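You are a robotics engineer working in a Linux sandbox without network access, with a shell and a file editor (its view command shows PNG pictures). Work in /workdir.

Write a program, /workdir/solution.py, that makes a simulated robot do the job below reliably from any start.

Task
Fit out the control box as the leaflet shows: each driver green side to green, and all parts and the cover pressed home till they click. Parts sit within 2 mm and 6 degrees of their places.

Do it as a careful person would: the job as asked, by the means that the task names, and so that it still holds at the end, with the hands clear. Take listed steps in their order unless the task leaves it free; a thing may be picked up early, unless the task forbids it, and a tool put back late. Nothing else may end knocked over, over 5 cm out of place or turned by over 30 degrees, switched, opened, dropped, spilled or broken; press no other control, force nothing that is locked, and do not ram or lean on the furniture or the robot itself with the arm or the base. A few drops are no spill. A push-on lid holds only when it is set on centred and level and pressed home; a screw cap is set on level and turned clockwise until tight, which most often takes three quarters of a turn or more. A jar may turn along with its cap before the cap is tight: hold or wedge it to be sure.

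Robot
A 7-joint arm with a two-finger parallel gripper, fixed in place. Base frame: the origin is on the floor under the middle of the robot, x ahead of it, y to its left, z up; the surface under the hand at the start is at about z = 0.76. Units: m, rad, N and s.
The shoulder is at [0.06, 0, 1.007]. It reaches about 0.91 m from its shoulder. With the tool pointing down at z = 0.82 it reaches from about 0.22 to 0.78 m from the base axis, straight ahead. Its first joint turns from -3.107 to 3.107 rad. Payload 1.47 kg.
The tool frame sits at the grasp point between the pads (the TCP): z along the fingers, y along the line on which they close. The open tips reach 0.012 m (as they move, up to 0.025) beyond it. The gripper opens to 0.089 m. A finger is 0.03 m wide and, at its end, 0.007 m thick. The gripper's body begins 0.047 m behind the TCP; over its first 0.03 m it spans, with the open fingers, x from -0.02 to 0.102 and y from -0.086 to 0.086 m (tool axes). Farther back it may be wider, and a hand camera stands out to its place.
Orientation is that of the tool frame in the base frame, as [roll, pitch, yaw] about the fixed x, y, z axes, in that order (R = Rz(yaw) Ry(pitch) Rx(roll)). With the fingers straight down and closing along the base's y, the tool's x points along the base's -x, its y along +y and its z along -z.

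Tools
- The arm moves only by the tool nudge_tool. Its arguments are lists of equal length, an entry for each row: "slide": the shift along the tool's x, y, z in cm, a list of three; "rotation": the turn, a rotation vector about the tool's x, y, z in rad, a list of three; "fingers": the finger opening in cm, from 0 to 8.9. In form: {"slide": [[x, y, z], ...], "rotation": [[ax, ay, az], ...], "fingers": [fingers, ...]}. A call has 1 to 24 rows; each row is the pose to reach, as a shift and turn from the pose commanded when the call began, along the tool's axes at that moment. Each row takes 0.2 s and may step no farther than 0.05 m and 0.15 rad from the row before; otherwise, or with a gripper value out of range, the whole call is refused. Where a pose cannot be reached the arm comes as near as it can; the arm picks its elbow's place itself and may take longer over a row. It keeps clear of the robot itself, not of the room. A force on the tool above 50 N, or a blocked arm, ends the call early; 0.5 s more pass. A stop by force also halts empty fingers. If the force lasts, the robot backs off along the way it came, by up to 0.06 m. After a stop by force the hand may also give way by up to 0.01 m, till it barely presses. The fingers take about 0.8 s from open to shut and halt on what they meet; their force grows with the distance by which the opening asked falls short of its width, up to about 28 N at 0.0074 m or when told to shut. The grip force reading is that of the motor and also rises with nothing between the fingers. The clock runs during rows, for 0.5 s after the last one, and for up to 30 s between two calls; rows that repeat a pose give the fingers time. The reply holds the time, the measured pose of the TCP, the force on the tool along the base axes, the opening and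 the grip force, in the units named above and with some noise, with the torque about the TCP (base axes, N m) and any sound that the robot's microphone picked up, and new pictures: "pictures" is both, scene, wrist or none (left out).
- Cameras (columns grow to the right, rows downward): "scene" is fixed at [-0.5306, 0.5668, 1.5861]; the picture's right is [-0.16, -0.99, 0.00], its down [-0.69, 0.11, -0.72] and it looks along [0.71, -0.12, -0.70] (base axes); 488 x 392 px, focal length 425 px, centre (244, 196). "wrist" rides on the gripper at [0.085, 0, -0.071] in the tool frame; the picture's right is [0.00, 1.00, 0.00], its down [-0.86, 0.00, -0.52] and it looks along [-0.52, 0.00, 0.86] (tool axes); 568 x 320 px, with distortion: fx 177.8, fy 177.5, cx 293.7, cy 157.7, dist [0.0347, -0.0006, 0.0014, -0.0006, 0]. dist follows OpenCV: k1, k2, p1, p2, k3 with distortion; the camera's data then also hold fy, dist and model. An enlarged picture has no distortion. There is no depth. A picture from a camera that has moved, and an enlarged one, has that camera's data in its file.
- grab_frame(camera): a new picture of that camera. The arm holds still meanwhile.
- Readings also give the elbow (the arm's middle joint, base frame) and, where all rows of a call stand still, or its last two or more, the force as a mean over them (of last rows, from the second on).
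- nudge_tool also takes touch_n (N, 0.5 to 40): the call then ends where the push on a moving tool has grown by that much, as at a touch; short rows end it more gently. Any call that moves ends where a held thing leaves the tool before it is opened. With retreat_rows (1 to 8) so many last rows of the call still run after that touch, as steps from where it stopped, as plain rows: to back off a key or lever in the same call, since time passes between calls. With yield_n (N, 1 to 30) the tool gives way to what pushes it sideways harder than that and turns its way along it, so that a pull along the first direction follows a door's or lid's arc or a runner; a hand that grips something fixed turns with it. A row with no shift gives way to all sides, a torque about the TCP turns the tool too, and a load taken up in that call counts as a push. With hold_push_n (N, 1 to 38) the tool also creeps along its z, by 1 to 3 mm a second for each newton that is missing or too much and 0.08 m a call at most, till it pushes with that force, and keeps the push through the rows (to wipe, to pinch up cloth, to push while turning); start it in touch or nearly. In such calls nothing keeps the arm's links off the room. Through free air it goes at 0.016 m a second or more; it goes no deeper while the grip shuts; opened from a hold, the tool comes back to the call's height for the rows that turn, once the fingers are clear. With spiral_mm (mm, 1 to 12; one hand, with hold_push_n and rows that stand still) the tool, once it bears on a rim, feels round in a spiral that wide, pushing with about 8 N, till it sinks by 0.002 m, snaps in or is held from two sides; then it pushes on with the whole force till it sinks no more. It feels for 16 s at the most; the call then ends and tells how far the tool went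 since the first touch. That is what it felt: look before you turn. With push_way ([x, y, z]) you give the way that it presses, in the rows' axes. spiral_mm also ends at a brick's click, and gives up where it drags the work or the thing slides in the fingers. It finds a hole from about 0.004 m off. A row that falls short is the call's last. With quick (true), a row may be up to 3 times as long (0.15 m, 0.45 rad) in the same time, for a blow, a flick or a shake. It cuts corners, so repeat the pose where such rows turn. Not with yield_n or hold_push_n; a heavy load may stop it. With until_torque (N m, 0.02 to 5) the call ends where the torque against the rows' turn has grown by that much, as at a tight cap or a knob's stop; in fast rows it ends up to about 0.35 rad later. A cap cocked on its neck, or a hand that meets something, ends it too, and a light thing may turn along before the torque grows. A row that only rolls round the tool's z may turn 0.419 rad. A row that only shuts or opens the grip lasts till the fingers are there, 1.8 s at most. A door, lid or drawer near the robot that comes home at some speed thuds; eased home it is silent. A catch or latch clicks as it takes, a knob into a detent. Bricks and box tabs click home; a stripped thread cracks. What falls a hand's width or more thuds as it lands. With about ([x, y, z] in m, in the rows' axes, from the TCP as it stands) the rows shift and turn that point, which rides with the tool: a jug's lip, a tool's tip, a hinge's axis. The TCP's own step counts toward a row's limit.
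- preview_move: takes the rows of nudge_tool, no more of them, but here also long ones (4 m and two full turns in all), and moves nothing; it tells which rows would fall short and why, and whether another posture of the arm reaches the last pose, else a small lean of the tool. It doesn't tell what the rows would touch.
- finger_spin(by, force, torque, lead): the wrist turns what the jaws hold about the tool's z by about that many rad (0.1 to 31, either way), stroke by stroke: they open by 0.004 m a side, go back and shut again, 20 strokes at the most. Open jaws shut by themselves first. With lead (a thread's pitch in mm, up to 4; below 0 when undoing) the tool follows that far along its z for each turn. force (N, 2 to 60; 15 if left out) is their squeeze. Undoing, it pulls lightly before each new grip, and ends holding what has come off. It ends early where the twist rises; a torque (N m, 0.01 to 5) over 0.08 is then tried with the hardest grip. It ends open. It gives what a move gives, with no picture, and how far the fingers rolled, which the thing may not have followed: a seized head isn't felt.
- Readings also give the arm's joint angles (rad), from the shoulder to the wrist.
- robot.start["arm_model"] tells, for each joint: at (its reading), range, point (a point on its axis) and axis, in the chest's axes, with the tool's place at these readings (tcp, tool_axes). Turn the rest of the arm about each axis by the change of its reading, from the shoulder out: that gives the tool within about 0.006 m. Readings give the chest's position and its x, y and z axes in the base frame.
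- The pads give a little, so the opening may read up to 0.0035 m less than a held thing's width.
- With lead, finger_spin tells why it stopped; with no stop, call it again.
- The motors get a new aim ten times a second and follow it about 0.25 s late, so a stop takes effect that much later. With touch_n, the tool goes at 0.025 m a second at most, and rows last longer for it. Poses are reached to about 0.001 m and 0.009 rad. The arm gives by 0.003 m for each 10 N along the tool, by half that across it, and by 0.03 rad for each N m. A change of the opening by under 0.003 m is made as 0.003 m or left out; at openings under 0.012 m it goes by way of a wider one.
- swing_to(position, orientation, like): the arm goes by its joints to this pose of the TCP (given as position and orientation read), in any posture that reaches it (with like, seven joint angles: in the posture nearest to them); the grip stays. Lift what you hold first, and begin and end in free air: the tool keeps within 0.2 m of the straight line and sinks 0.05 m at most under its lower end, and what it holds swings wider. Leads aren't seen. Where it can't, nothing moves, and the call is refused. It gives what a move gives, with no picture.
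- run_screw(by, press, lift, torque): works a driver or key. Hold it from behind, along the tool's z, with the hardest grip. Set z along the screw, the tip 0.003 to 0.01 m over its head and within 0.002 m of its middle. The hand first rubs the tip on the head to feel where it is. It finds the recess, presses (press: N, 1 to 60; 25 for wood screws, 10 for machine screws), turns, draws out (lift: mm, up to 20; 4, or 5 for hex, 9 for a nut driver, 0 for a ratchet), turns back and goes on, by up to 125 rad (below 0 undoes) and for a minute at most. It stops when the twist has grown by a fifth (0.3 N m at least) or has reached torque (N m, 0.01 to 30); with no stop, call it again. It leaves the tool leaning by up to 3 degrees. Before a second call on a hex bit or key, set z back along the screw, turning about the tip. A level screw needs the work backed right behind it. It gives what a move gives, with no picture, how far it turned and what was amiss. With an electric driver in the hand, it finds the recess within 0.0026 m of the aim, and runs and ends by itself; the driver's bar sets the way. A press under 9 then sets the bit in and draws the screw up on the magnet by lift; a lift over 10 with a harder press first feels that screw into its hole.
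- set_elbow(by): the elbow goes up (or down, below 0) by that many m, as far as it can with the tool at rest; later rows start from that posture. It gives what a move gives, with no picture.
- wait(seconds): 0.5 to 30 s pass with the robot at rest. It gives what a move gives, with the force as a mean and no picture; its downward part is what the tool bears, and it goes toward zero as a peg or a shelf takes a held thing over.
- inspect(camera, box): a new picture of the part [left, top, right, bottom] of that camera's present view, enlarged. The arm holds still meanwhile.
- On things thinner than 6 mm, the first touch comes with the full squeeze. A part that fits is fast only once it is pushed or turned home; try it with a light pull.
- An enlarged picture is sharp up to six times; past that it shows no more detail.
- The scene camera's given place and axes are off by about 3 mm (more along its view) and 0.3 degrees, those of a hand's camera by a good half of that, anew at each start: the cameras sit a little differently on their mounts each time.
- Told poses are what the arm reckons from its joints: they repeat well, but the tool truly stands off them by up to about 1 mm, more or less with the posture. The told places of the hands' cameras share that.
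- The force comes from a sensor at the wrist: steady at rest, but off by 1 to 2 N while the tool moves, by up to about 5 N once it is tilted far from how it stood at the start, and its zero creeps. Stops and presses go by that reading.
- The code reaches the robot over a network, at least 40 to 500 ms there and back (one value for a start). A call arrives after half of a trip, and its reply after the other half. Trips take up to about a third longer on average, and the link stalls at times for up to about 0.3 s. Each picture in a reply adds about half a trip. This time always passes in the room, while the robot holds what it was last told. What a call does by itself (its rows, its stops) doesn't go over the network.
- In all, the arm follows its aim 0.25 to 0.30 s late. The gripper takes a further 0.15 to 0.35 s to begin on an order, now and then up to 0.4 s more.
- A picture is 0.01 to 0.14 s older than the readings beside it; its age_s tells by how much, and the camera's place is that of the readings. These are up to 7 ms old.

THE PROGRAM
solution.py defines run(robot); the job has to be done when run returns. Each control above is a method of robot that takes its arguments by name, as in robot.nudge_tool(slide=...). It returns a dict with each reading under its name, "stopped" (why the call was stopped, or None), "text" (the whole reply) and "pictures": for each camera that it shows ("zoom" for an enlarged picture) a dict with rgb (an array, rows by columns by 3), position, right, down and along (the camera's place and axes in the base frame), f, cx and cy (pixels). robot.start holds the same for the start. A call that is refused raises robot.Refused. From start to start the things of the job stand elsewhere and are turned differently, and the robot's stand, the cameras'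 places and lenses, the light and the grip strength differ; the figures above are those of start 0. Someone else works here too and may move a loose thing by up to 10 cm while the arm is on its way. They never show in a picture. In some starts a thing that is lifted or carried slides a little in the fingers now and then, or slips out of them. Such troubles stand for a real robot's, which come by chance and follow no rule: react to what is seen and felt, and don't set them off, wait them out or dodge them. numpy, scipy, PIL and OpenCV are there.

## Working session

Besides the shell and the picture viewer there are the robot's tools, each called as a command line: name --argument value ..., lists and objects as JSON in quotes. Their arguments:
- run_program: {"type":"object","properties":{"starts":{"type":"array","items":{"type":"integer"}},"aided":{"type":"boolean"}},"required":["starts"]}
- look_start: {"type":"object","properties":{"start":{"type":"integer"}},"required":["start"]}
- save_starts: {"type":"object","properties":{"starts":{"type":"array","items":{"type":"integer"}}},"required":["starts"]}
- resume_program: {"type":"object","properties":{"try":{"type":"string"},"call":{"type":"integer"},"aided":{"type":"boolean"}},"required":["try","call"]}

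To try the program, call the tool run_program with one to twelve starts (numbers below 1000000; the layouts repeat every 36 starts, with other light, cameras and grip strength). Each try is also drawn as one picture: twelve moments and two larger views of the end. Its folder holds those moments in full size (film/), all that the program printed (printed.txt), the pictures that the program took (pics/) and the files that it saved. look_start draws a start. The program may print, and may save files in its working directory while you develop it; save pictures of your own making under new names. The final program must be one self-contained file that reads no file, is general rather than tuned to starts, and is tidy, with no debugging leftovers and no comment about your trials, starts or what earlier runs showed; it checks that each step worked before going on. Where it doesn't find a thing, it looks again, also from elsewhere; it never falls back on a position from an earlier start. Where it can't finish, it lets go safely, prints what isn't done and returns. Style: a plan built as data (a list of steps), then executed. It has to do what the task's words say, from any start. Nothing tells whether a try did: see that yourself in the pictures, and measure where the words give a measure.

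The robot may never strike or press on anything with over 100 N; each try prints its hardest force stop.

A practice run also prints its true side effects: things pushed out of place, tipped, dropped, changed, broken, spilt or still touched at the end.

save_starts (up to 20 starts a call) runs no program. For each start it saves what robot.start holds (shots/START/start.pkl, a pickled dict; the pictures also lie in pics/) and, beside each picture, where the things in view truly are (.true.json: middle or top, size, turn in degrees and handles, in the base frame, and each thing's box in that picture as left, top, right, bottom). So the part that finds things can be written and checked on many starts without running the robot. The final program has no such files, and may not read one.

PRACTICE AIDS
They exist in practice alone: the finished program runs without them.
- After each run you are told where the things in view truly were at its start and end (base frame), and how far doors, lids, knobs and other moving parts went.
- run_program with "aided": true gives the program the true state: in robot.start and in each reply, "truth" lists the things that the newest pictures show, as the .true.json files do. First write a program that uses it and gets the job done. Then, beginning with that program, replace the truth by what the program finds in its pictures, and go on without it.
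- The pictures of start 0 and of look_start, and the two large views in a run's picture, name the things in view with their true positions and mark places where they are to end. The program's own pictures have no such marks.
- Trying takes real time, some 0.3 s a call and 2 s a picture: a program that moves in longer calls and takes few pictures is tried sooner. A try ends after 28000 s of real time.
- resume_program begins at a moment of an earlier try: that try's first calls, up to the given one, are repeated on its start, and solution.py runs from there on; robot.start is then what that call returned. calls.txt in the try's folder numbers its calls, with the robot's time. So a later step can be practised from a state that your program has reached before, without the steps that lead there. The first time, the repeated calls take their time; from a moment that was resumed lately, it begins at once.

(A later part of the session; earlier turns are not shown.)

```bash
cd /workdir; cat src/e_room.py src/z_main.py
```

```text
# ---------------------------------------------------------------- the bench and what is on it

def bench_grid(edge, pitch, height, depths):
    """Points on the stretch of bench where the things of the job may lie."""
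    return carry(edge, sheet(np.arange(*depths, pitch), np.arange(-800, 800, pitch), height))


class Room:
    """What is known of the bench, and how to move over it without touching anything."""

    def __init__(self, arm):
        self.arm = arm
        self.edge = shift([460, 0, BENCH])  # Only where the camera first looks for it.
        self.poses = {}
        self.overhangs = {}
        self.fitted = []
        self.views = []
        self.details = []
        self.emptied = []
        self.doubted = []
        self.carried, self.load = None, NOTHING
        self.stale = False

    def parts(self):
        """The parts in the box, as (shape, pose) pairs."""
        return [(part.shape, self.poses[BOX] @ part.seat) for part in self.fitted]

    def things(self):
        return [thing for thing in self.poses.items() if thing[0] is not self.carried] + self.parts()

    def relief(self, middle):
        """A function for the height of what stands under points near a place, or within a margin of them."""
        heights = surface(self.things(), (middle + square(241, 1)).reshape(-1, 3)).reshape(241, 241)
        grown = [cv2.dilate(heights, np.ones((size, size))) for size in (1, 3, 5, 7)]

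        def ground(points, margin=1):
            cells = np.clip(points - middle + 120.5, 0, 240).astype(int)
            return grown[margin][cells[..., 0], cells[..., 1]]
        return ground

    def refit(self, shape, views):
        """Make a big thing's pose better with close pictures of a piece of it."""
        poses = self.poses[shape], fit(shape, self.poses[shape], views, (3, 2, 1.5, 1), (2, 2, 0.01, 1e-4, 1e-4, 0.02))
        self.poses[shape] = max(poses, key=lambda pose: support(shape, pose, views, 1))

    def remember(self, view, more=()):
        """Note which of a picture's rays end on the bench or on a known thing."""
        view.clear = cv2.erode(cv2.medianBlur(view.colour("ground"), 3), np.ones((2, 2)))
        for shape, pose in [*self.things(), *more]:
            if shape is not TRAY:
                view.clear = np.maximum(view.clear, view.outline(shape, pose))
        view.clear[int(max(view.centre[1] + PALM_SLOPE * view.focal, 0)):] = 0
        view.maps.clear()
        return view

    def doubt(self, points, views, margin):
        """For each row of points, how many were never seen to be clear."""
        height = np.maximum(points[..., 2:] - BENCH - margin, 0)
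        clear = (self.depth(points) < 12) | (height[..., 0] > 290)
        for view, share in product(views, (0, 0.5, 1)):
            column = points * [1, 1, 0] + Z * (BENCH + share * height)
            clear = np.maximum(clear, view.sample(view.clear, column))
        return np.clip(1.6 - 2 * clear, 0, 1).sum(1)

    def risk(self, points, views, margin):
        """For each row of points, how many are in doubt or come near a known thing."""
        flat = points.reshape(-1, 3)
        near = np.zeros(len(flat))
        for shape, pose in self.things():
            local = carry(inverse(pose), flat)
            close = np.linalg.norm(local - shape.middle, axis=1) < shape.radius + margin
            near[close] = np.maximum(near[close], np.clip(1.5 - 1.5 * shape.distance(local[close]) / margin, 0, 2))
        return 2 * near.reshape(points.shape[:2]).sum(1) + self.doubt(points, views, margin)

    def depth(self, points):
        """How far the points lie behind the bench's front edge."""
        return carry(inverse(self.edge), points)[..., 0]

    def overhang_risk(self, poses):
        """A cost for each pose in which the hand, or what it holds, comes near something that leans over the bench."""
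        points, risks = np.r_[SKIN, self.load].T, np.zeros(len(poses))
        for sides, (k, pose) in product(self.overhangs.values(), enumerate(poses)):
            local = sides @ pose
            clearance = (local[:, :3] @ points + local[:, 3:]).max(0).min()
            risks[k] += 16 * max(1 - clearance / 12, 0) ** 2
        return risks

    def body_risk(self, poses, extra=NOTHING):
        points = np.array([carry(pose, np.r_[BODY_POINTS, self.load, extra]) for pose in poses])
        return 2 * self.risk(points, self.views, 8) + self.overhang_risk(poses)

    def sidestep(self, pose):
        """The pose itself if nothing overhangs it, or else one beside it from which the hand can rise."""
        def way(step):
            return [shift(s) @ pose for s in (0.3 * step, 0.6 * step, *(step + Z * rise for rise in range(0, 200, 25)))]

        risks = self.overhang_risk(way(0 * Z))
        if risks.max() < risks[0] + 0.5:
            return pose
        steps = [length * (level(a) + 0.4 * Z) for length in (15, 30, 50, 80) for a in np.arange(12) * np.pi / 6]
        return shift(min(steps, key=lambda step: gap(step, 0) / 40 + self.body_risk(way(step)).sum())) @ pose

    def come_out(self):
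        """Bring the hand out from under whatever overhangs it."""
        beside = self.sidestep(self.arm.aim)
        if beside is not self.arm.aim:
            self.arm.move(beside, pace=15)

    def best(self, poses, costs, extra=NOTHING):
        """The index of the pose that is easiest to reach and least likely to touch anything."""
        strains = np.array([self.arm.strain(pose) for pose in poses])
        if strains.min() > 100:
            raise NoRoom("out of reach")
        return (costs + np.where(strains > 100, np.inf, strains) + self.body_risk(poses, extra)).argmin()

    def aloft(self, pose, heights, leeway, upright):
        """The pose shifted toward a lane behind the edge, and raised; if asked, with the fingers down.

        The first of two heights holds up to the lane, the second farther back.
        """
        tip = carry(pose, TIP)
        tip += np.clip(125 - self.depth(tip), *leeway) * self.edge[:3, 0]
        tip[2] = max(tip[2], BENCH + np.interp(self.depth(tip), (130, 200), heights))
        return tool_at(tip, turn(upright * turn_onto(pose[:3, 2], -Z)) @ axes_of(pose))

    def exposure(self, way):
        """A cost for the chance that a load which slips on a way bounces over the bench's edge."""
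        tips = np.array([carry(pose, TIP) for pose in way])
        return 50 * np.exp(-2 * self.depth(tips) / np.clip(tips[:, 2] - BENCH, 10, 65)).mean() * bool(self.carried)

    def route(self, up, over, spin, back, early, extra):
        """A way from one raised pose to another that climbs only where it must, and the cost of its climbing.

        It bends by `back` toward the robot, and makes the share `early` of its turn in its first half.
        """
        def raised(pose, lift):
            return self.arm.within_reach(shift(lift * Z) @ pose)

        blend = [up] + glide(up, over, spin)
        middle = (carry(up, TIP) + carry(over, TIP)) / 2 - back * self.edge[:3, 0]
        via = tool_at(middle, axes_of(blend[int(early * (len(blend) - 1))]))
        first = wrap(heading(via[:3, 1]) - heading(up[:3, 1]) - early * spin) + early * spin
        way, lifts = [up] + glide(up, via, first) + glide(via, over, spin - first), np.arange(0, 280, 25)
        levels = np.zeros(len(way), int)
        for k in np.flatnonzero(self.body_risk([raised(pose, 0) for pose in way], extra) > 0.3):
            levels[k] = (self.body_risk([raised(way[k], lift) for lift in lifts], extra) + lifts / 80).argmin()
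        apart = np.abs(np.arange(len(way)) - np.arange(len(way))[:, None])
        lifts = lifts[(levels - np.maximum(apart - 1, 0)).max(1)]
        return list(map(raised, way, lifts)), lifts.mean() / (20 if self.carried else 50)

    def sink(self, goal):
        """Come down to the goal warily, since somebody may have put a thing there."""
        tilting = abs(tilt_of(goal) - tilt_of(self.arm.pose)) > 0.2
        if self.arm.follow(glide(self.arm.aim, goal, pace=10), touch_n=12 if tilting else 6):
            self.stale = True
            self.arm.rise(20)
            raise Trouble("something is in the way")

    def travel(self, goal):
        """Go to the goal, from the side if something overhangs it."""
        self.come_out()
        self.arm.untangle()
        beside = self.sidestep(goal)
        self.cross(beside)
        if beside is not goal:
            self.sink(goal)

    def cross(self, goal):
        """Go to the goal by the lowest way that is clear; a load is kept low and off the edge, in case it slips."""
        arm = self.arm
        extra = lattice([-16, 16], np.array([-1, 1]) * (arm.width / 2 + 10), [TIP[2] + 6])
        hang = carry(goal, TIP)[2] - carry(goal, np.r_[extra, self.load])[:, 2].min()
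        far, spin = gap(arm.tip, carry(goal, TIP)) > 70, arm.spin_to(goal)
        # Turning while the hand leans much can turn the wrist over.
        hazard = 6 * max(tilt_of(arm.pose) - 0.3, tilt_of(goal) - 0.3, 0) * min(abs(spin) + far, 1.5)
        leeways, clearances = {(0, 0): 0}, [(70, 70) if far else (14, 14)]
        if far and self.carried:
            leeways, clearances = {(0, 75): 0, (-80, 75): 0.3, (-160, 75): 0.5, (0, 0): 0.5}, [(22, 40), (40, 40)]
        ways = product((0,) if self.carried else (0, 120), (0.5, 0, 1), leeways, {0, hazard > 0.3}, clearances)
        least = np.inf
        for cost, (back, early, leeway, upright, clearance) in sorted(
                (0.02 * w[0] + 0.3 * (w[1] != 0.5) + leeways[w[2]] - hazard * w[3] + w[4][0] / 25, w) for w in ways):
            if cost < least - 0.2:
                ends = [self.aloft(pose, hang + np.array(clearance), leeway, upright) for pose in (arm.aim, goal)]
                way, climb = self.route(*ends, spin, back, early, extra)
                up, over = (tool_at(carry(way[k], TIP), axes_of(pose)) for k, pose in ((0, arm.aim), (-1, goal)))
                way = glide(arm.aim, up, pace=20) + glide(up, way[0]) + way[1:-1] + glide(way[-1], over)
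                descent = glide(over, goal, pace=20)
                twist = max(abs(arm.wrist(pose)[1]) for pose in way)
                cost += climb + self.exposure(way) + 10 * max(twist - 2.9, 0)
                cost += self.body_risk(way + descent, extra).sum()
                if cost < least:
                    least, chosen = cost, way + [pose for pose in descent if carry(pose, TIP)[2] > BENCH + hang + 60]
        if chosen[-1][2, 3] - goal[2, 3] < 8:
            arm.follow(chosen + glide(chosen[-1], goal, pace=20))
        else:
            arm.follow(chosen)
            self.sink(goal)

    def stand_over(self, point, offsets, yaw=None, spins=np.arange(-4, 5) / 2, tilt=0.0, unlike=None):
        """Go to where a point lies at one of some offsets in the tool's frame, to see it unlike from another eye."""
        bearing = heading(point - self.arm.shoulder)
        yaw = bearing if yaw is None else yaw
        poses, costs = [], []
        for offset, spin, lean, rise in product(offsets, spins, (0, 0.15, 0.3, 0.45, 0.6), (0, 40, 90)):
            axes = turn(-lean * level(bearing + np.pi / 2)) @ tool_axes(yaw + spin, tilt)
            poses.append(tool_at(point, axes, offset + Z * rise))
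            costs.append(abs(spin) + 2 * lean + rise / 20)
            if unlike is not None:
                apart = np.linalg.norm(unit(carry(poses[-1], CAMERA) - point) - unit(unlike - point))
                costs[-1] += 20 * max(0.5 - apart, 0)
        fingers = finger_points(self.arm.width)[::4]
        pose = poses[self.best(poses, costs, fingers)]
        if self.body_risk([pose], fingers)[0] > 10:
            raise NoRoom("the hand has no room to look")
        self.travel(pose)

    # ------------------------------------------------------------ the big things

    def make_out(self, view):
        """Find the big things, roughly, in a wide picture; tells whether it shows them."""
        grid, found = bench_grid(self.edge, 4, 0, (40, 330)), {}
        for shape in (BOX, COVER, TRAY):
            poses = [fit(shape, pose, [view], (8, 6, 4, 3), FLAT) for pose in standing_poses(shape, view, grid, 5)]
            found[shape] = max(poses, key=lambda pose: standing_rating(shape, pose, view))
        if support(BOX, found[BOX], [view], 3) < 0.1:
            return False
        if self.fitted and found[BOX][:3, 0] @ self.poses[BOX][:3, 0] < 0:
            found[BOX] = found[BOX] @ FLIPS[1]
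        self.poses = found
        self.views = [self.remember(view)]
        return True

    def note_overhang(self, shape, corners):
        """Keep the hand off a solid with these corners, and far enough below it to lift a part."""
        self.overhangs[shape] = np.unique(ConvexHull(np.r_[corners, corners - 40 * Z]).equations.round(4), axis=0)

    def find_leaflet(self, view):
        poses = [fit(LEAFLET, pose, [view], (20, 14, 9, 6, 4), FLAT, level=True)
                 for pose in leaflet_poses(view, bench_grid(self.edge, 12, 0, (0, 160)))]
        pose = max(poses, key=lambda p: support(LEAFLET, p, [view], 4))
        end = min(carry(pose, [[0, -170, 100], [0, 170, 100]]), key=lambda point: gap(point, view.eye))
        views = [view, self.arm.look(end, 300)]
        pose = fit(LEAFLET, pose, views, (8, 5, 3, 2), FLAT, level=True)
        if support(LEAFLET, pose, views, 3) > 0.1:
            self.note_overhang(LEAFLET, carry(pose, LEAFLET.corners))

    def find_clamp(self, view):
        pose = standing_poses(CRADLE, view, bench_grid(self.edge, 4, 0, (100, 560)), 1, unseen=0)[0]
        views = [self.arm.look(pose[:3, 3] + 40 * Z, 260)]
        poses = [fit(CRADLE, pose @ turn(quarter * np.pi / 2 * Z), views, (14, 10, 6, 4, 3, 2), FLAT)
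                 for quarter in range(4)]
        pose = max(poses, key=lambda p: support(CRADLE, p, views, 2)
                   + 0.2 * views[0].sample(views[0].colour("red"), carry(p, KNOB)[None]).mean())
        if support(CRADLE, pose, views, 2) > 0.1:
            self.note_overhang(CRADLE, carry(pose, CLAMP))

    def look_down(self, aside):
        """A picture from high above, aimed to have the bench's front edge just past the fingers."""
        arm = self.arm
        bearing, reach = heading(self.edge[:3, 0]) + aside, gap(self.edge[:3, 3], 0) + 130
        axes = tool_axes(bearing, 0.4 + max(reach - 590, 0) / 600)
        goal = tool_at(np.clip(reach, 470, 590) * level(bearing) + Z * (BENCH + 520), axes, CAMERA)
        arm.rise_to(300)
        arm.follow(glide(arm.aim, goal, arm.spin_to(goal)))
        arm.lift_elbow()
        arm.set_gain()
        return arm.look()

    def overview(self):
        """Look at the bench until its edge shows where it was aimed at, if need be also from both sides."""
        self.arm.untangle()
        for aside in (0, 0, 0, 0.5, -0.5):
            view, aimed = self.look_down(aside), self.edge
            edge, contrast = front_edge(view)
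            if contrast > 0.1:
                self.edge = edge
                if (aside or gap(edge[:3, 3], aimed[:3, 3]) < 30) and self.make_out(view):
                    self.find_leaflet(view)
                    self.find_clamp(view)
                    return
        raise Trouble("the control box is nowhere to be seen")

    def measure_box(self):
        """Fit the box from three sides, which also tells how the camera sits on the hand."""
        arm, middle = self.arm, carry(self.poses[BOX], BOX.middle)
        views = []
        for spin, tilt in ((0.9, 0), (0, 0.3), (-0.9, 0)):
            self.stand_over(middle, [(35, 0, 115)], heading(middle) + spin, (0, -0.3, 0.3, -0.6, 0.6), tilt)
            views.append(arm.look(middle, 165, self.parts()))
            self.views.append(self.remember(arm.look()))
        pose, mount = calibrate(BOX, self.poses[BOX], views)
        if min(support(BOX, pose, [view], 1) for view in views) < 0.2:
            raise Trouble("the box is not where it was seen")
        self.poses[BOX], arm.mount = pose, mount
        for view in self.views + self.details:
            view.pose = view.told @ mount

    def measure_tray(self):
        """Fit the tray to the survey's pictures; the slots in its nests tell which way round it lies."""
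        def slots(pose):
            return sum(view.sample(view.colour("edge"), carry(pose, NEST_TOPS)).mean() for view in self.details)

        trays = [fit(TRAY, self.poses[TRAY] @ flip, self.details, (5, 3, 2, 1.5), FLAT) for flip in FLIPS]
        tray = max(trays, key=lambda pose: support(TRAY, pose, self.details, 1.5))
        self.poses[TRAY] = max((tray @ flip for flip in FLIPS), key=slots)
        self.refit(TRAY, self.details)

    def locate(self, shape):
        """Find the box or the cover anew, since somebody may have moved it."""
        arm, near = self.arm, carry(self.poses[shape], shape.middle) * [1, 1, 0] + Z * BENCH
        aside = np.array([60, 0, 30]) * (self.carried is COVER)
        self.stand_over(near, [aside + (45, 0, 250)])
        view = arm.look(near, 380)
        poses = [shift(near) @ turn(heading(self.poses[shape][:3, 0]) * Z)]
        poses += standing_poses(shape, view, near + square(90, 4), 3)
        poses = [fit(shape, pose, [view], (6, 4, 3, 2), FLAT) for pose in poses]
        pose = max(poses, key=lambda p: standing_rating(shape, p, view))
        middle, views = carry(pose, shape.middle), []
        self.poses[shape] = pose
        aside += (0, 0, 40 * (shape is COVER and support(shape, pose, [view], 2) < 0.28))
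        for offset in ((70, 0, 130), (0, 30, 140)):
            self.stand_over(middle, [aside + offset])
            views.append(arm.look(middle, 200, self.parts() * (shape is BOX)))
        poses = [fit(shape, pose, views, (4, 3, 2, 1.5, 1), FLAT)]
        if shape is COVER and min(gap(place, self.poses[BOX][:3, 3]) for place in (near, middle)) < 160:
            poses += perched_poses(views, middle)
        if shape is COVER and max(support(shape, p, views, 1.5) for p in poses) < 0.28:
            poses += tumbled_poses(views, middle)
        self.poses[shape] = max(poses, key=lambda p: support(shape, p, views, 1.5))
        if support(shape, self.poses[shape], views, 1.5) < (0.15 if self.poses[shape][2, 2] > 0.7 else 0.28):
            self.stale = True
            raise Trouble("the box or its cover is not where it was seen")
        return self.poses[shape]

    # ------------------------------------------------------------ the loose parts

    def scan(self, spot):
        """Two pictures from above that show the bench from front to back around a spot."""
        self.stand_over(spot, [(-20, 0, 345)], heading(self.edge[:3, 0]), (0,), 0.2)
        self.keep(self.arm.look())
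        return [self.arm.look(spot + way * self.edge[:3, 0], 230, self.parts()) for way in (-85, 85)]

    def keep(self, view):
        """Add a wide picture to the first few and the last few."""
        self.views = self.views[:6] + self.views[6:][-3:] + [self.remember(view)]

    def survey(self, stations=(-60, 230), depths=(170,)):
        """Scan the bench at stations along its edge, counted from the box, and at depths behind the edge."""
        along = carry(inverse(self.edge), self.poses[BOX][:3, 3])[1]
        self.emptied, self.details = [], []
        for depth, station in product(depths, stations):
            spot = carry(self.edge, [depth, along + station, 0])
            if gap(spot, self.arm.shoulder) < 950:
                with suppress(NoRoom):
                    self.details += self.scan(spot)

    def doubts(self, place):
        """How often something near this place has proved not to be the part that was sought."""
        return sum(gap(place, other) < 30 for other in self.doubted)

    def patches(self, colour, views, grid):
        """Patches of a colour as (score, place) pairs, with less weight on those that proved to be something else."""
        found = []
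        for view in views:
            for score, place in spots(view, colour, grid):
                rise = surface(self.things(), place[None])[0] + 8 - place[2]
                place = place + (view.eye - place) * rise / (view.eye[2] - place[2])
                found.append((score / (1 + self.doubts(place)), place))
            view.maps.clear()
        return found

    def sightings(self, colour, near=None):
        """Where a colour shows, the likeliest first: in the survey, or else in a new scan around a point."""
        if near is None:
            found = [(score * np.interp(self.depth(place), (280, 360), (1, 0.4)), place)
                     for score, place in self.patches(colour, self.details, bench_grid(self.edge, 2, 8, (0, 560)))
                     if all(gap(place, other) > 16 for other in self.emptied)]
        else:
            spot = near * [1, 1, 0] + Z * BENCH
            found = self.patches(colour, self.scan(spot), spot + 8 * Z + square(160, 2))
            found = [(score / (50 + gap(place, near)), place) for score, place in found]
        places = []
        for _, place in sorted(found, key=lambda spot: -spot[0]):
            reachable = gap(place, self.arm.shoulder) < 880 and self.depth(place) > 4
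            if reachable and all(gap(place, other) > 16 for other in places):
                places.append(place)
        return places

    def close_look(self, colour, near):
        """Two close pictures of a part that should lie near a point, and the point made better.

        Each further look at a place is from another side, to get out of any glare.
        """
        arm, looks = self.arm, self.doubts(near)
        yaw = heading(near - arm.shoulder) + 1.3 * np.sin(2 * looks)
        self.stand_over(near, [((60, 5, 25)[looks % 3], 0, 100)], yaw)
        self.keep(arm.look())
        found = self.patches(colour, [arm.look(near, 120, self.parts())], near + square(50, 2))
        if not found:
            return None, near
        near = max(found, key=lambda spot: spot[0] / (15 + gap(spot[1], near)))[1]
        first = arm.look(near, 80, self.parts())
        offsets = [(-10, 30, 100), (-10, -30, 100), (45, 85, 95), (45, -85, 95)]
        self.stand_over(near, offsets, heading(arm.pose[:3, 0]), (0, -0.4, 0.4), unlike=first.eye)
        return [first, arm.look(near, 80, self.parts())], near


# ---------------------------------------------------------------- the plan

Step = namedtuple("Step", "name action arguments tries")

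PLAN = [
    Step("look the bench over", Job.look_round, (), 3),
    Step("bring the box within reach", Job.draw_box_near, (), 3),
    *[Step(f"fit the {part.name}", Job.fit_part, (part,), 20) for part in PARTS],
    Step("put on the cover", Job.close_box, (), 8),
    Step("take the hand away", Job.withdraw, (), 2),
]


def succeeds(action, robot, tries):
    """Try an action until it goes through; tells whether it did."""
    for _ in range(tries):
        try:
            action()
            return True
        except (Trouble, ValueError, robot.Refused) as trouble:
            print(f"  {trouble}")
    return False


def run(robot):
    job = Job(robot)
    for index, step in enumerate(PLAN):
        print(step.name)
        for _ in range(step.tries):
            if succeeds(lambda: step.action(job, *step.arguments), robot, 1):
                break
            succeeds(job.recover, robot, 4)
        else:
            succeeds(job.withdraw, robot, 2)
            print("Not done:", "; ".join(left.name for left in PLAN[index:-1]))
            return
    print("The control box is fitted out and closed.")
```

```bash
cd /workdir; cat src/d_arm.py src/b_shapes.py
```

```text
# ---------------------------------------------------------------- the arm

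CAMERA = np.array([85.0, 0.0, -71.0])
TIP = np.array([0.0, 0.0, 24.7])
WRIST = np.array([0.0, 0.0, -247.0])
WRIST_OFFSET = 76.0
UPPER_ARM, FOREARM = 297.7, 351.0
REACH = 645.0
PALM_SLOPE = 0.75  # Rays that point farther down in the picture than this meet the hand's body.
FIRM, LIMIT = 34.0, 46.0  # The force that seats what has clicked, and the most that is used to make it click.
NOTHING = np.zeros((0, 3))


def tool_axes(yaw, tilt=0.0):
    """Fingers down, the camera toward `yaw`; a positive tilt raises the camera."""
    return turn(Z * (yaw + np.pi)) @ turn(Y * tilt) @ np.diag([-1.0, 1, -1, 1])


def tool_at(point, axes, anchor=TIP):
    """The pose with these axes that has a point of the tool at a point of the room."""
    return shift(point - carry(axes, anchor)) @ axes


def tilt_of(pose):
    return np.arccos(np.clip(-pose[2, 2], -1, 1))


def finger_points(opening):
    """Points on the outline of the fingers' ends."""
    tips = lattice(np.linspace(-15, 15, 9), opening / 2 + np.array([0, 3.5, 7]), [TIP[2]])
    backs = [lattice(np.linspace(-15, 15, count), [opening / 2 + thick], [z])
             for z, thick, count in ((14, 8, 7), (0, 15, 3))]
    one = np.concatenate([tips, *backs])
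    return np.r_[one, one * [1, -1, 1]]


def swept_points(opening):
    """Points around the space that the fingers' ends pass through as they shut."""
    ys = np.linspace(-1, 1, 13)
    sides = [lattice([-15, 15], ys * (opening / 2 + thick), [z]) for z, thick in ((20, 7.3), (14, 8), (7, 11), (0, 15))]
    return np.concatenate([lattice(np.linspace(-15, 15, 11), ys * (opening / 2 + 7), [TIP[2]]), *sides])


def fingers_shape(opening):
    half = opening / 2
    return Shape([block for side in (-1, 1) for block in (
        (-15, 15, side * half, side * (half + 7), -30, TIP[2], "black"),
        (-15, 15, side * half, side * (half + 15), -40, 5, "black"))], 50)


def girdle(half_x, half_y, z):
    """Points on a rounded rectangle across the tool."""
    ways = np.array([level(angle) for angle in np.arange(12) * np.pi / 6])
    return np.sign(ways) * np.abs(ways) ** 0.6 * [half_x, half_y, 0] + z * Z


# The hand's outline: its knuckles, the block on its back, the camera, and its body up to the wrist.
BODY_POINTS = np.concatenate([
    lattice([-14, 14], [-42, 42], [-22]), lattice([-8, 8], [-71, 71], [-50]),
    lattice([-60], [-20, 20], [-81, -120]), lattice([76, 110], [-17, 17], [-64, -92]), [[55, 0, -100]],
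    girdle(26, 54, -45), girdle(33, 56, -85), girdle(40, 54, -125), girdle(43, 52, -165),
    girdle(48, 48, -205), girdle(62, 62, -245)])


def filled_in(points, span):
    """Points close together on all the short lines between some points."""
    lines = np.concatenate([np.linspace(a, b, 6) for a, b in combinations(points, 2) if np.linalg.norm(a - b) < span])
    return lines[np.unique(lines // 12, axis=0, return_index=True)[1]]


SKIN = filled_in(np.r_[BODY_POINTS, finger_points(26)], 58)


def glide(start, goal, spin=None, pace=30.0):
    """Poses that take the fingertips straight to the goal, turning by `spin` about the vertical."""
    if spin is None:
        spin = wrap(heading(goal[:3, 1]) - heading(start[:3, 1]))
    rest = turn_vector(inverse(start) @ turn(-spin * Z) @ goal)
    first, last = carry(start, TIP), carry(goal, TIP)
    angle = abs(spin) + np.linalg.norm(rest)
    count = int(max((np.linalg.norm(last - first) + 25 * angle) / pace, angle / 0.125)) + 1
    return [tool_at(first + s * (last - first), turn(s * spin * Z) @ axes_of(start) @ turn(s * rest))
            for s in np.arange(1, count + 1) / count]


class Arm:
    """The robot's controls in mm, with the newest readings."""

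    def __init__(self, robot):
        self.robot = robot
        start = robot.start
        model, chest = start["arm_model"], np.array(start["chest axes"])
        self.hinges = 1000 * (start["chest position"] + model["point"] @ chest), model["axis"] @ chest
        self.shoulder = self.hinges[0][1]
        self.opening = 89.0
        self.clicks = 0
        self.read(start)
        self.first_pose, self.first_joints = self.pose, self.joints
        self.lens = start["pictures"]["wrist"]
        self.camera = inverse(self.pose) @ camera_pose(self.lens)
        self.mount, self.gain = np.eye(4), 1.0

    def read(self, reply):
        self.pose = shift(1000 * np.array(reply["position"]))
        self.pose[:3, :3] = Rotation.from_euler("xyz", reply["orientation"]).as_matrix()
        self.aim = self.pose
        self.tip = carry(self.pose, TIP)
        self.joints = np.array(reply["joint angles"])
        self.width = 1000 * reply["gripper_width"]
        self.force = np.array(reply.get("mean force", reply["contact_force"]))
        self.clicks += bool(re.search("heard:.*(snap|click)", reply["text"]))
        return reply["stopped"]

    def look(self, point=None, size=0.0, others=()):
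        """A picture of the wrist camera: all of it, or `size` mm high around a point."""
        half = middle = whole = np.array(self.lens["rgb"].shape[1::-1]) / 2
        if point is not None:
            seen = carry(inverse(self.pose @ self.camera), point)
            slope = np.clip(seen[:2] / max(seen[2], 1), -2, 2)
            bulge = 1 + self.lens["dist"][0] * slope @ slope
            half = whole * np.clip(size * self.lens["f"] / max(seen[2], 1) / (2 * whole[1]), 0.15, 1)
            middle = (self.lens["cx"], self.lens["cy"]) + self.lens["f"] * bulge * slope
            middle = np.clip(middle, half, 2 * whole - half)
        reply = self.robot.inspect(camera="wrist", box=[int(v) for v in (*(middle - half), *(middle + half))])
        return View(reply["pictures"]["zoom"], self.pose @ self.camera, self.mount, self.gain, others)

    def set_gain(self):
        """Make the bench's wood look as bright as the colour classes expect."""
        view = self.look()
        wood = view.brightness[view.colour("tan") > 0.5]
        if len(wood) > 3000:
            self.gain *= 0.66 / np.median(wood)

    def nudge(self, poses, pressing=False, **options):
        """One call's rows; tells whether a force that was to be expected ended it."""
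        steps = [inverse(self.aim) @ pose for pose in poses]
        stopped = self.read(self.robot.nudge_tool(
            slide=[(s[:3, 3] / 10).tolist() for s in steps], rotation=[turn_vector(s).tolist() for s in steps],
            fingers=[self.opening / 10] * len(steps), **options))
        miss = inverse(poses[-1]) @ self.pose
        if stopped and not ((pressing or options) and "force" in stopped):
            raise Trouble(stopped.split(";")[0])
        if not stopped and max(np.linalg.norm(miss[:3, 3]), 80 * np.linalg.norm(turn_vector(miss))) > 40:
            raise Trouble("the arm fell short")
        # The joints move in small steps, so after a short move the aim is a better guide than the reading.
        if not stopped and np.linalg.norm(miss[:3, 3]) < 1.2 and np.linalg.norm(steps[-1][:3, 3]) < 40:
            self.aim = moved(poses[-1], 0.3 * np.r_[miss[:3, 3], turn_vector(miss)])
        return bool(stopped)

    def follow(self, poses, **options):
        """Go through the poses; tells whether a force that was to be expected ended it."""
        poses = [self.within_reach(pose) for pose in list(poses) + poses[-1:] * 2]
        while poses:
            rows = [row for a, b in zip([self.aim] + poses, poses[:30]) for row in glide(a, b, pace=45)] + poses[30:]
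            count = 20 if len(rows) > 24 else 24
            if self.nudge(rows[:count], **options):
                return True
            poses = rows[count:]
        return False

    def move(self, goal, pace=30.0):
        self.follow(glide(self.aim, goal, pace=pace))

    def rise(self, by):
        self.move(shift(by * Z) @ self.aim, pace=15)

    def rise_to(self, height):
        if self.tip[2] < BENCH + height:
            self.move(shift(Z * (BENCH + height - self.tip[2])) @ self.aim)

    def lift_elbow(self):
        self.read(self.robot.set_elbow(by=0.2))

    def grip(self, opening):
        self.opening = opening
        self.follow([self.aim] * 2)

    def feel(self, goal, force=3.0):
        """Go straight to the goal, slower toward the end; tells whether a touch came first."""
        length = np.linalg.norm(goal[:3, 3] - self.aim[:3, 3])
        near = shift(unit(self.aim[:3, 3] - goal[:3, 3]) * min(length, 7)) @ goal
        return self.follow(glide(self.aim, near, pace=3.5) + glide(near, goal, pace=1.2), touch_n=force)

    def bear_down(self, upright, zero):
        """Push a little harder, with the tool as it stood and no side force; tells whether the force limit ended it."""
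        lever, force = self.tip - self.shoulder, self.force - zero
        inward = unit(lever * [1, 1, 0]) * lever[2] / gap(self.tip, self.shoulder) * (force[2] > 2)
        righting = turn_about(carry(self.aim, TIP), 0.5 * turn_vector(upright @ inverse(self.pose)))
        goal = shift((2.5 if force[2] < 38 else 1.2) * (inward - Z) + 0.15 * force * [1, 1, 0]) @ righting @ self.aim
        stopped = self.follow([goal], pressing=True)
        self.aim = self.pose if stopped else goal
        return stopped

    def press(self, limit, travel, firm=FIRM, balk=LIMIT):
        """Press down from a touch, then ease off. Tells whether it clicked, and how far the tool sank.

        It ends at the force `limit`, or `firm` after a click, or `balk` if nothing gives, or after `travel` mm.
        """
        upright, zero, clicks = self.pose, self.force * [1, 1, 0], self.clicks
        stopped, top = self.bear_down(upright, zero), self.tip[2]
        for _ in range(40):
            sunk = top - self.tip[2]
            most = min(limit, firm if self.clicks > clicks else balk if sunk < 0.55 else limit)
            if stopped or np.linalg.norm(self.force) > most or sunk > travel:
                break
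            stopped = self.bear_down(upright, zero)
        sunk = top - self.tip[2]
        self.move(self.pose, pace=10)
        return self.clicks > clicks, sunk

    # ------------------------------------------------------------ reach and posture

    def wrist(self, pose):
        """Where the wrist joint would be, counted from the shoulder, and how far the tool would be twisted on it."""
        lever = carry(pose, WRIST) - self.shoulder
        x, y, _ = (unit(lever * [1, 1, 0]) - 0.45 * Z) @ pose[:3, :3]
        twist = np.arctan2(y, x)
        return lever - WRIST_OFFSET * pose[:3, :3] @ level(twist), twist

    def within_reach(self, pose):
        """The pose, drawn level toward the robot if the arm is too short for it."""
        lever = self.wrist(pose)[0]
        excess = np.hypot(*lever[:2]) - np.sqrt(max(REACH ** 2 - lever[2] ** 2, 0))
        return shift(-max(excess, 0) * unit(lever * [1, 1, 0])) @ pose

    def kink(self, pose, lever):
        """How far the fingers point from where the wrist turns over: along the forearm's roll axis, or above it."""
        length = np.linalg.norm(lever)
        droop = np.arccos(min((length ** 2 + FOREARM ** 2 - UPPER_ARM ** 2) / (2 * length * FOREARM), 1)) + 0.22
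        out, aside, up = pose[:3, 2] @ turn(heading(lever) * Z)[:3, :3]
        return np.hypot(aside, max(np.arcsin(lever[2] / length) - droop - np.arctan2(up, out), 0))

    def strain(self, pose):
        """A cost for stretching or folding the arm and twisting or straightening the wrist; over 100 if it can't."""
        lever, twist = self.wrist(pose)
        slack = REACH - np.linalg.norm(lever)
        return (max(31 - slack, 0) / 12 + 100 * max(3 - slack, 0) + 0.08 * twist ** 2 + 10 * max(abs(twist) - 2.5, 0)
                + 25 * max(0.3 - self.kink(pose, lever), 0) + max(190 - np.linalg.norm(lever), 0) / 5)

    def spin_to(self, goal):
        """The turn about the vertical that reaches the goal without running the wrist into its stop."""
        (here, now), (there, then) = self.wrist(self.pose), self.wrist(goal)
        if abs(now + self.joints[6]) > 4.5:
            now -= 2 * np.pi * np.sign(now)
        return then - now + wrap(heading(there) - heading(here))

    def pose_at(self, joints):
        pose = self.first_pose
        for point, axis, angle in reversed(list(zip(*self.hinges, joints - self.first_joints))):
            pose = turn_about(point, angle * axis) @ pose
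        return pose

    def untangle(self):
        """If the shoulder or the wrist has turned over, draw the hand back and up and set them right."""
        base, roll, bend = self.joints[[0, 4, 5]]
        bearing = heading(self.wrist(self.pose)[0])
        if abs(wrap(base - bearing)) < 1.7 and abs(roll) < (1.4 if bend < 0 else 2.7):
            return
        for reach, height in ((gap(self.tip, self.shoulder) - 30, 100), (430, 300)):
            point = self.shoulder * [1, 1, 0] + reach * level(heading(self.tip - self.shoulder))
            with suppress(Trouble):
                self.move(tool_at(point + Z * max(BENCH + height, self.tip[2]), axes_of(self.pose)))
        usual = np.array([bearing, 0.1, 0, 1.4, 0, 1.64, 0])
        for joints in np.linspace(self.joints, usual, 2 + int(np.abs(usual - self.joints).max() / 0.4))[1:]:
            pose = self.pose_at(joints)
            if self.read(self.robot.swing_to(position=(pose[:3, 3] / 1000).tolist(), like=joints.tolist(),
                                             orientation=Rotation.from_matrix(pose[:3, :3]).as_euler("xyz").tolist())):
                raise Trouble("the arm was stopped")
# ---------------------------------------------------------------- the things
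# A part's origin is the middle of the face that sits on its socket; its pins point along -z.

PIN = 5.5


def driver_shape(colour):
    blocks = [(-7.6, 7.6, -10.15, 10.15, 2.5, 4.1, colour), (-5, 5, -3, 9, 4.1, 7.1, colour)]
    blocks += [(-5, 5, y, y + 1, 7.1, 17.1, colour) for y in np.linspace(-3, 8, 5)]
    for side, strip in ((-1, "green"), (1, "black")):
        blocks += [(side * 5.1, side * 7.6, -10.15, 10.15, *z, strip) for z in ((0, 2.5), (4.1, 4.9))]
        blocks += [(side * 6.03, side * 6.67, y - 0.32, y + 0.32, -PIN, 0, "brass")
                   for y in 2.54 * (np.arange(8) - 3.5)]
    return Shape(blocks, 1.4)


def fuse_shape(colour):
    return Shape([(-1.8, 1.8, -9.25, 9.25, 0, 10.5, colour), (-2.5, 2.5, -9.55, 9.55, 10.5, 12.3, colour)]
                 + [(-0.32, 0.32, side * 2.1, side * 7.25, -PIN, 0, "brass") for side in (-1, 1)], 0.8)


def relay_shape():
    return Shape([(-7.6, 7.6, -11.2, 11.2, 0, 24.9, "blue")]
                 + [(x * 4.1, x * 4.9, y * 3.2, y * 8.1, -PIN, 0, "brass") for x in (-1, 1) for y in (-1, 1)], 0.9)


def box_shape():
    blocks = [(-70, 70, -52.5, 52.5, 0, 14, "black"), (-64.8, 64.8, -47.3, 47.3, 14, 18.3, "board")]
    for side in (-1, 1):
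        blocks += [(side * 64.8, side * 66.9, -49.4, 49.4, 14, 19, "black"),
                   (-64.8, 64.8, side * 47.3, side * 49.4, 14, 19, "black")]
    for x in (-45, -15, 15, 45):
        blocks += [(x - 10.05, x, 12.45, 37.55, 18.3, 27, "green"), (x, x + 10.05, 12.45, 37.55, 18.3, 27, "black")]
    for x, half_x, half_y in ((-45, 3.8, 10.65), (-17, 3.8, 10.65), (16, 8.3, 11.4)):
        blocks.append((x - half_x, x + half_x, -21 - half_y, -21 + half_y, 18.3, 27, "white"))
    return Shape(blocks, 2.5)


def tray_shape():
    nests = [(x, 27.5, 10, 12.6) for x in (-68, -22.7, 22.7, 68)]
    nests += [(-54, -27.5, 8.3, 11.4), (0, -27.5, 3.8, 10.7), (54, -27.5, 3.8, 10.7)]
    return Shape([(-87.5, 87.5, -49.5, 49.5, 0, 5, "pink")]
                 + [(x - a, x + a, y - b, y + b, 5, 12, "pink") for x, y, a, b in nests], 3)


BOX, TRAY = box_shape(), tray_shape()
NEST_TOPS = np.array([lattice(*np.linspace(lo, hi, 9).T[:2], [10]) for lo, hi in zip(TRAY.lo[1:], TRAY.hi[1:])])
COVER = Shape([(-70, 70, -52.5, 52.5, 0, 43, "smoke"), (-19.8, 19.8, -19.8, 19.8, 43, 57, "black")], 2.5)
COVER_SEAT = shift(16 * Z)

# Two other things lean over the bench: the leaflet, and the test cradle's clear clamp with its red knob.
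LEAFLET = Shape([(-2, 2, -210, 210, 0, 302, "white")], 12)
LEAFLET_LEAN = 0.52
CRADLE = Shape([(-50, 50, -55, 55, 0, 12, "teal"), (-26, 16, 46, 53, 12, 38, "teal")], 2.5)
KNOB = lattice([-9, -1], [80, 90], [111, 121])
CLAMP = np.r_[lattice([-32, 22], [45, 53], [34]), lattice([-32, 22], [70, 77], [131]),
              lattice([-14, 4], [92, 97], [103, 128])]

# bite: how far above the seat the fingers' corner goes in a grip from the side.
# solid: the share of its outline that its colour fills at the least.
Part = namedtuple("Part", "name shape colour seat keyed bite solid", defaults=[0.6])


def driver(name, shape, colour, x):
    return Part(name, shape, colour, shift([x, 25, 27]), True, 5.0, 0.18)


MOTOR_DRIVER = driver_shape("purple")
PARTS = [
    driver("X driver", MOTOR_DRIVER, "purple", -45),
    driver("Y driver", MOTOR_DRIVER, "purple", -15),
    driver("Z driver", MOTOR_DRIVER, "purple", 15),
    driver("extruder driver", driver_shape("orange"), "orange", 45),
    Part("10 A fuse", fuse_shape("red"), "red", shift([-45, -21, 27]), False, 6.0),
    Part("20 A fuse", fuse_shape("yellow"), "yellow", shift([-17, -21, 27]), False, 6.0),
    Part("bed relay", relay_shape(), "blue", shift([16, -21, 27]), False, 10.0),
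]
```

```bash
cd /workdir; cat dev/zp.py; sed -n 1,5p runs/066_start33/calls.txt | cut -c1-300; grep -n "" runs/066_start33/calls.txt | sed -n 500,620p | cut -c1-150
```

```text
import sys,cv2,json,glob,numpy as np
# zp.py run t0 t1 [stride] -> /tmp/m.png : the program's own pictures between two robot times
run,t0,t1=sys.argv[1],float(sys.argv[2]),float(sys.argv[3]); st=int(sys.argv[4]) if len(sys.argv)>4 else 1
T={int(l.split()[0]):float(l.split()[1]) for l in open('/workdir/runs/%s/calls.txt'%run)}
ims=[]
for f in sorted(glob.glob('/workdir/runs/%s/pics/*zoom.png'%run),key=lambda f:int(f.split('/')[-1].split('_')[0])):
    n=int(f.split('/')[-1].split('_')[0]); t=T.get(n-1,-1)
    if t0<=t<=t1:
        im=cv2.resize(cv2.imread(f),(256,144),interpolation=cv2.INTER_AREA)
        for c,w in (((0,0,0),3),((255,255,255),1)): cv2.putText(im,'%d %.0fs'%(n,t),(3,13),0,0.42,c,w)
        ims.append(im)
ims=ims[::st][:48]; ims+=[0*ims[0]]*(-len(ims)%6)
cv2.imwrite('/tmp/m.png',np.concatenate([np.concatenate(ims[i:i+6],1) for i in range(0,len(ims),6)]))
1 2.2 s nudge_tool
2 3.6 s nudge_tool
3 8.4 s nudge_tool
4 11.5 s nudge_tool
5 12.6 s set_elbow
500:500 1045.3 s nudge_tool
501:501 1046.6 s nudge_tool
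502:502 1047.9 s nudge_tool
503:503 1049.2 s nudge_tool
504:504 1050.6 s nudge_tool
505:505 1051.9 s nudge_tool
506:506 1053.3 s nudge_tool
507:507 1054.6 s nudge_tool
508:508 1055.9 s nudge_tool
509:509 1057.2 s nudge_tool
510:510 1058.5 s nudge_tool
511:511 1059.9 s nudge_tool
512:512 1061.8 s nudge_tool
513:513 1063.5 s nudge_tool
514:514 1065.6 s nudge_tool
515:515 1065.8 s inspect
516:516 1070.7 s nudge_tool
517:517 1070.9 s inspect
518:518 1071.2 s inspect
519:519 1071.5 s inspect
520:520 1074.4 s nudge_tool
521:521 1074.6 s inspect
522:522 1083.8 s nudge_tool
523:523 1088.0 s nudge_tool
524:524 1090.7 s nudge_tool
525:525 1092.6 s nudge_tool
526:526 1096.5 s nudge_tool
527:527 1098.7 s nudge_tool
528:528 1100.0 s nudge_tool
529:529 1101.7 s nudge_tool
530:530 1103.8 s nudge_tool
531:531 1108.7 s nudge_tool
532:532 1112.6 s nudge_tool
533:533 1112.8 s inspect
534:534 1113.1 s inspect
535:535 1113.4 s inspect
536:536 1116.5 s nudge_tool
537:537 1116.7 s inspect
538:538 1124.3 s nudge_tool
539:539 1126.8 s nudge_tool
540:540 1128.4 s nudge_tool
541:541 1132.5 s nudge_tool
542:542 1134.8 s nudge_tool
543:543 1136.2 s nudge_tool
544:544 1137.8 s nudge_tool
545:545 1139.3 s nudge_tool
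546:546 1140.8 s nudge_tool
547:547 1142.3 s nudge_tool
548:548 1148.2 s nudge_tool
549:549 1152.3 s nudge_tool
550:550 1157.0 s nudge_tool
551:551 1159.0 s nudge_tool
552:552 1160.9 s nudge_tool
553:553 1162.6 s nudge_tool
554:554 1166.3 s nudge_tool
555:555 1166.5 s inspect
556:556 1166.8 s inspect
557:557 1171.0 s nudge_tool
558:558 1171.2 s inspect
559:559 1171.5 s inspect
560:560 1171.8 s inspect
561:561 1176.3 s nudge_tool
562:562 1176.5 s inspect
563:563 1176.8 s inspect
564:564 1177.1 s inspect
565:565 1181.2 s nudge_tool
566:566 1181.4 s inspect
567:567 1181.7 s inspect
568:568 1182.0 s inspect
569:569 1186.2 s nudge_tool
570:570 1186.4 s inspect
571:571 1186.7 s inspect
572:572 1187.0 s inspect
573:573 1189.9 s nudge_tool
574:574 1190.1 s inspect
575:575 1195.0 s nudge_tool
576:576 1195.2 s inspect
577:577 1195.5 s inspect
578:578 1195.8 s inspect
579:579 1198.8 s nudge_tool
580:580 1199.0 s inspect
581:581 1204.7 s nudge_tool
582:582 1204.8 s inspect
583:583 1205.1 s inspect
584:584 1205.4 s inspect
585:585 1209.4 s nudge_tool
586:586 1209.6 s inspect
587:587 1209.9 s inspect
588:588 1210.3 s inspect
589:589 1214.3 s nudge_tool
590:590 1214.5 s inspect
591:591 1214.8 s inspect
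592:592 1215.1 s inspect
593:593 1220.6 s nudge_tool
594:594 1220.8 s inspect
595:595 1221.2 s inspect
596:596 1221.4 s inspect
597:597 1226.3 s nudge_tool
598:598 1231.0 s nudge_tool
599:599 1233.1 s nudge_tool
600:600 1233.3 s inspect
601:601 1233.6 s inspect
602:602 1233.9 s inspect
603:603 1239.0 s nudge_tool
604:604 1242.3 s nudge_tool
605:605 1242.5 s inspect
606:606 1242.9 s inspect
607:607 1243.2 s inspect
608:608 1248.2 s nudge_tool
609:609 1251.8 s nudge_tool
610:610 1252.0 s inspect
611:611 1252.3 s inspect
612:612 1252.6 s inspect
613:613 1258.4 s nudge_tool
614:614 1261.3 s nudge_tool
615:615 1263.9 s nudge_tool
616:616 1264.1 s inspect
617:617 1264.4 s inspect
618:618 1264.7 s inspect
619:619 1270.1 s nudge_tool
620:620 1275.4 s nudge_tool
```

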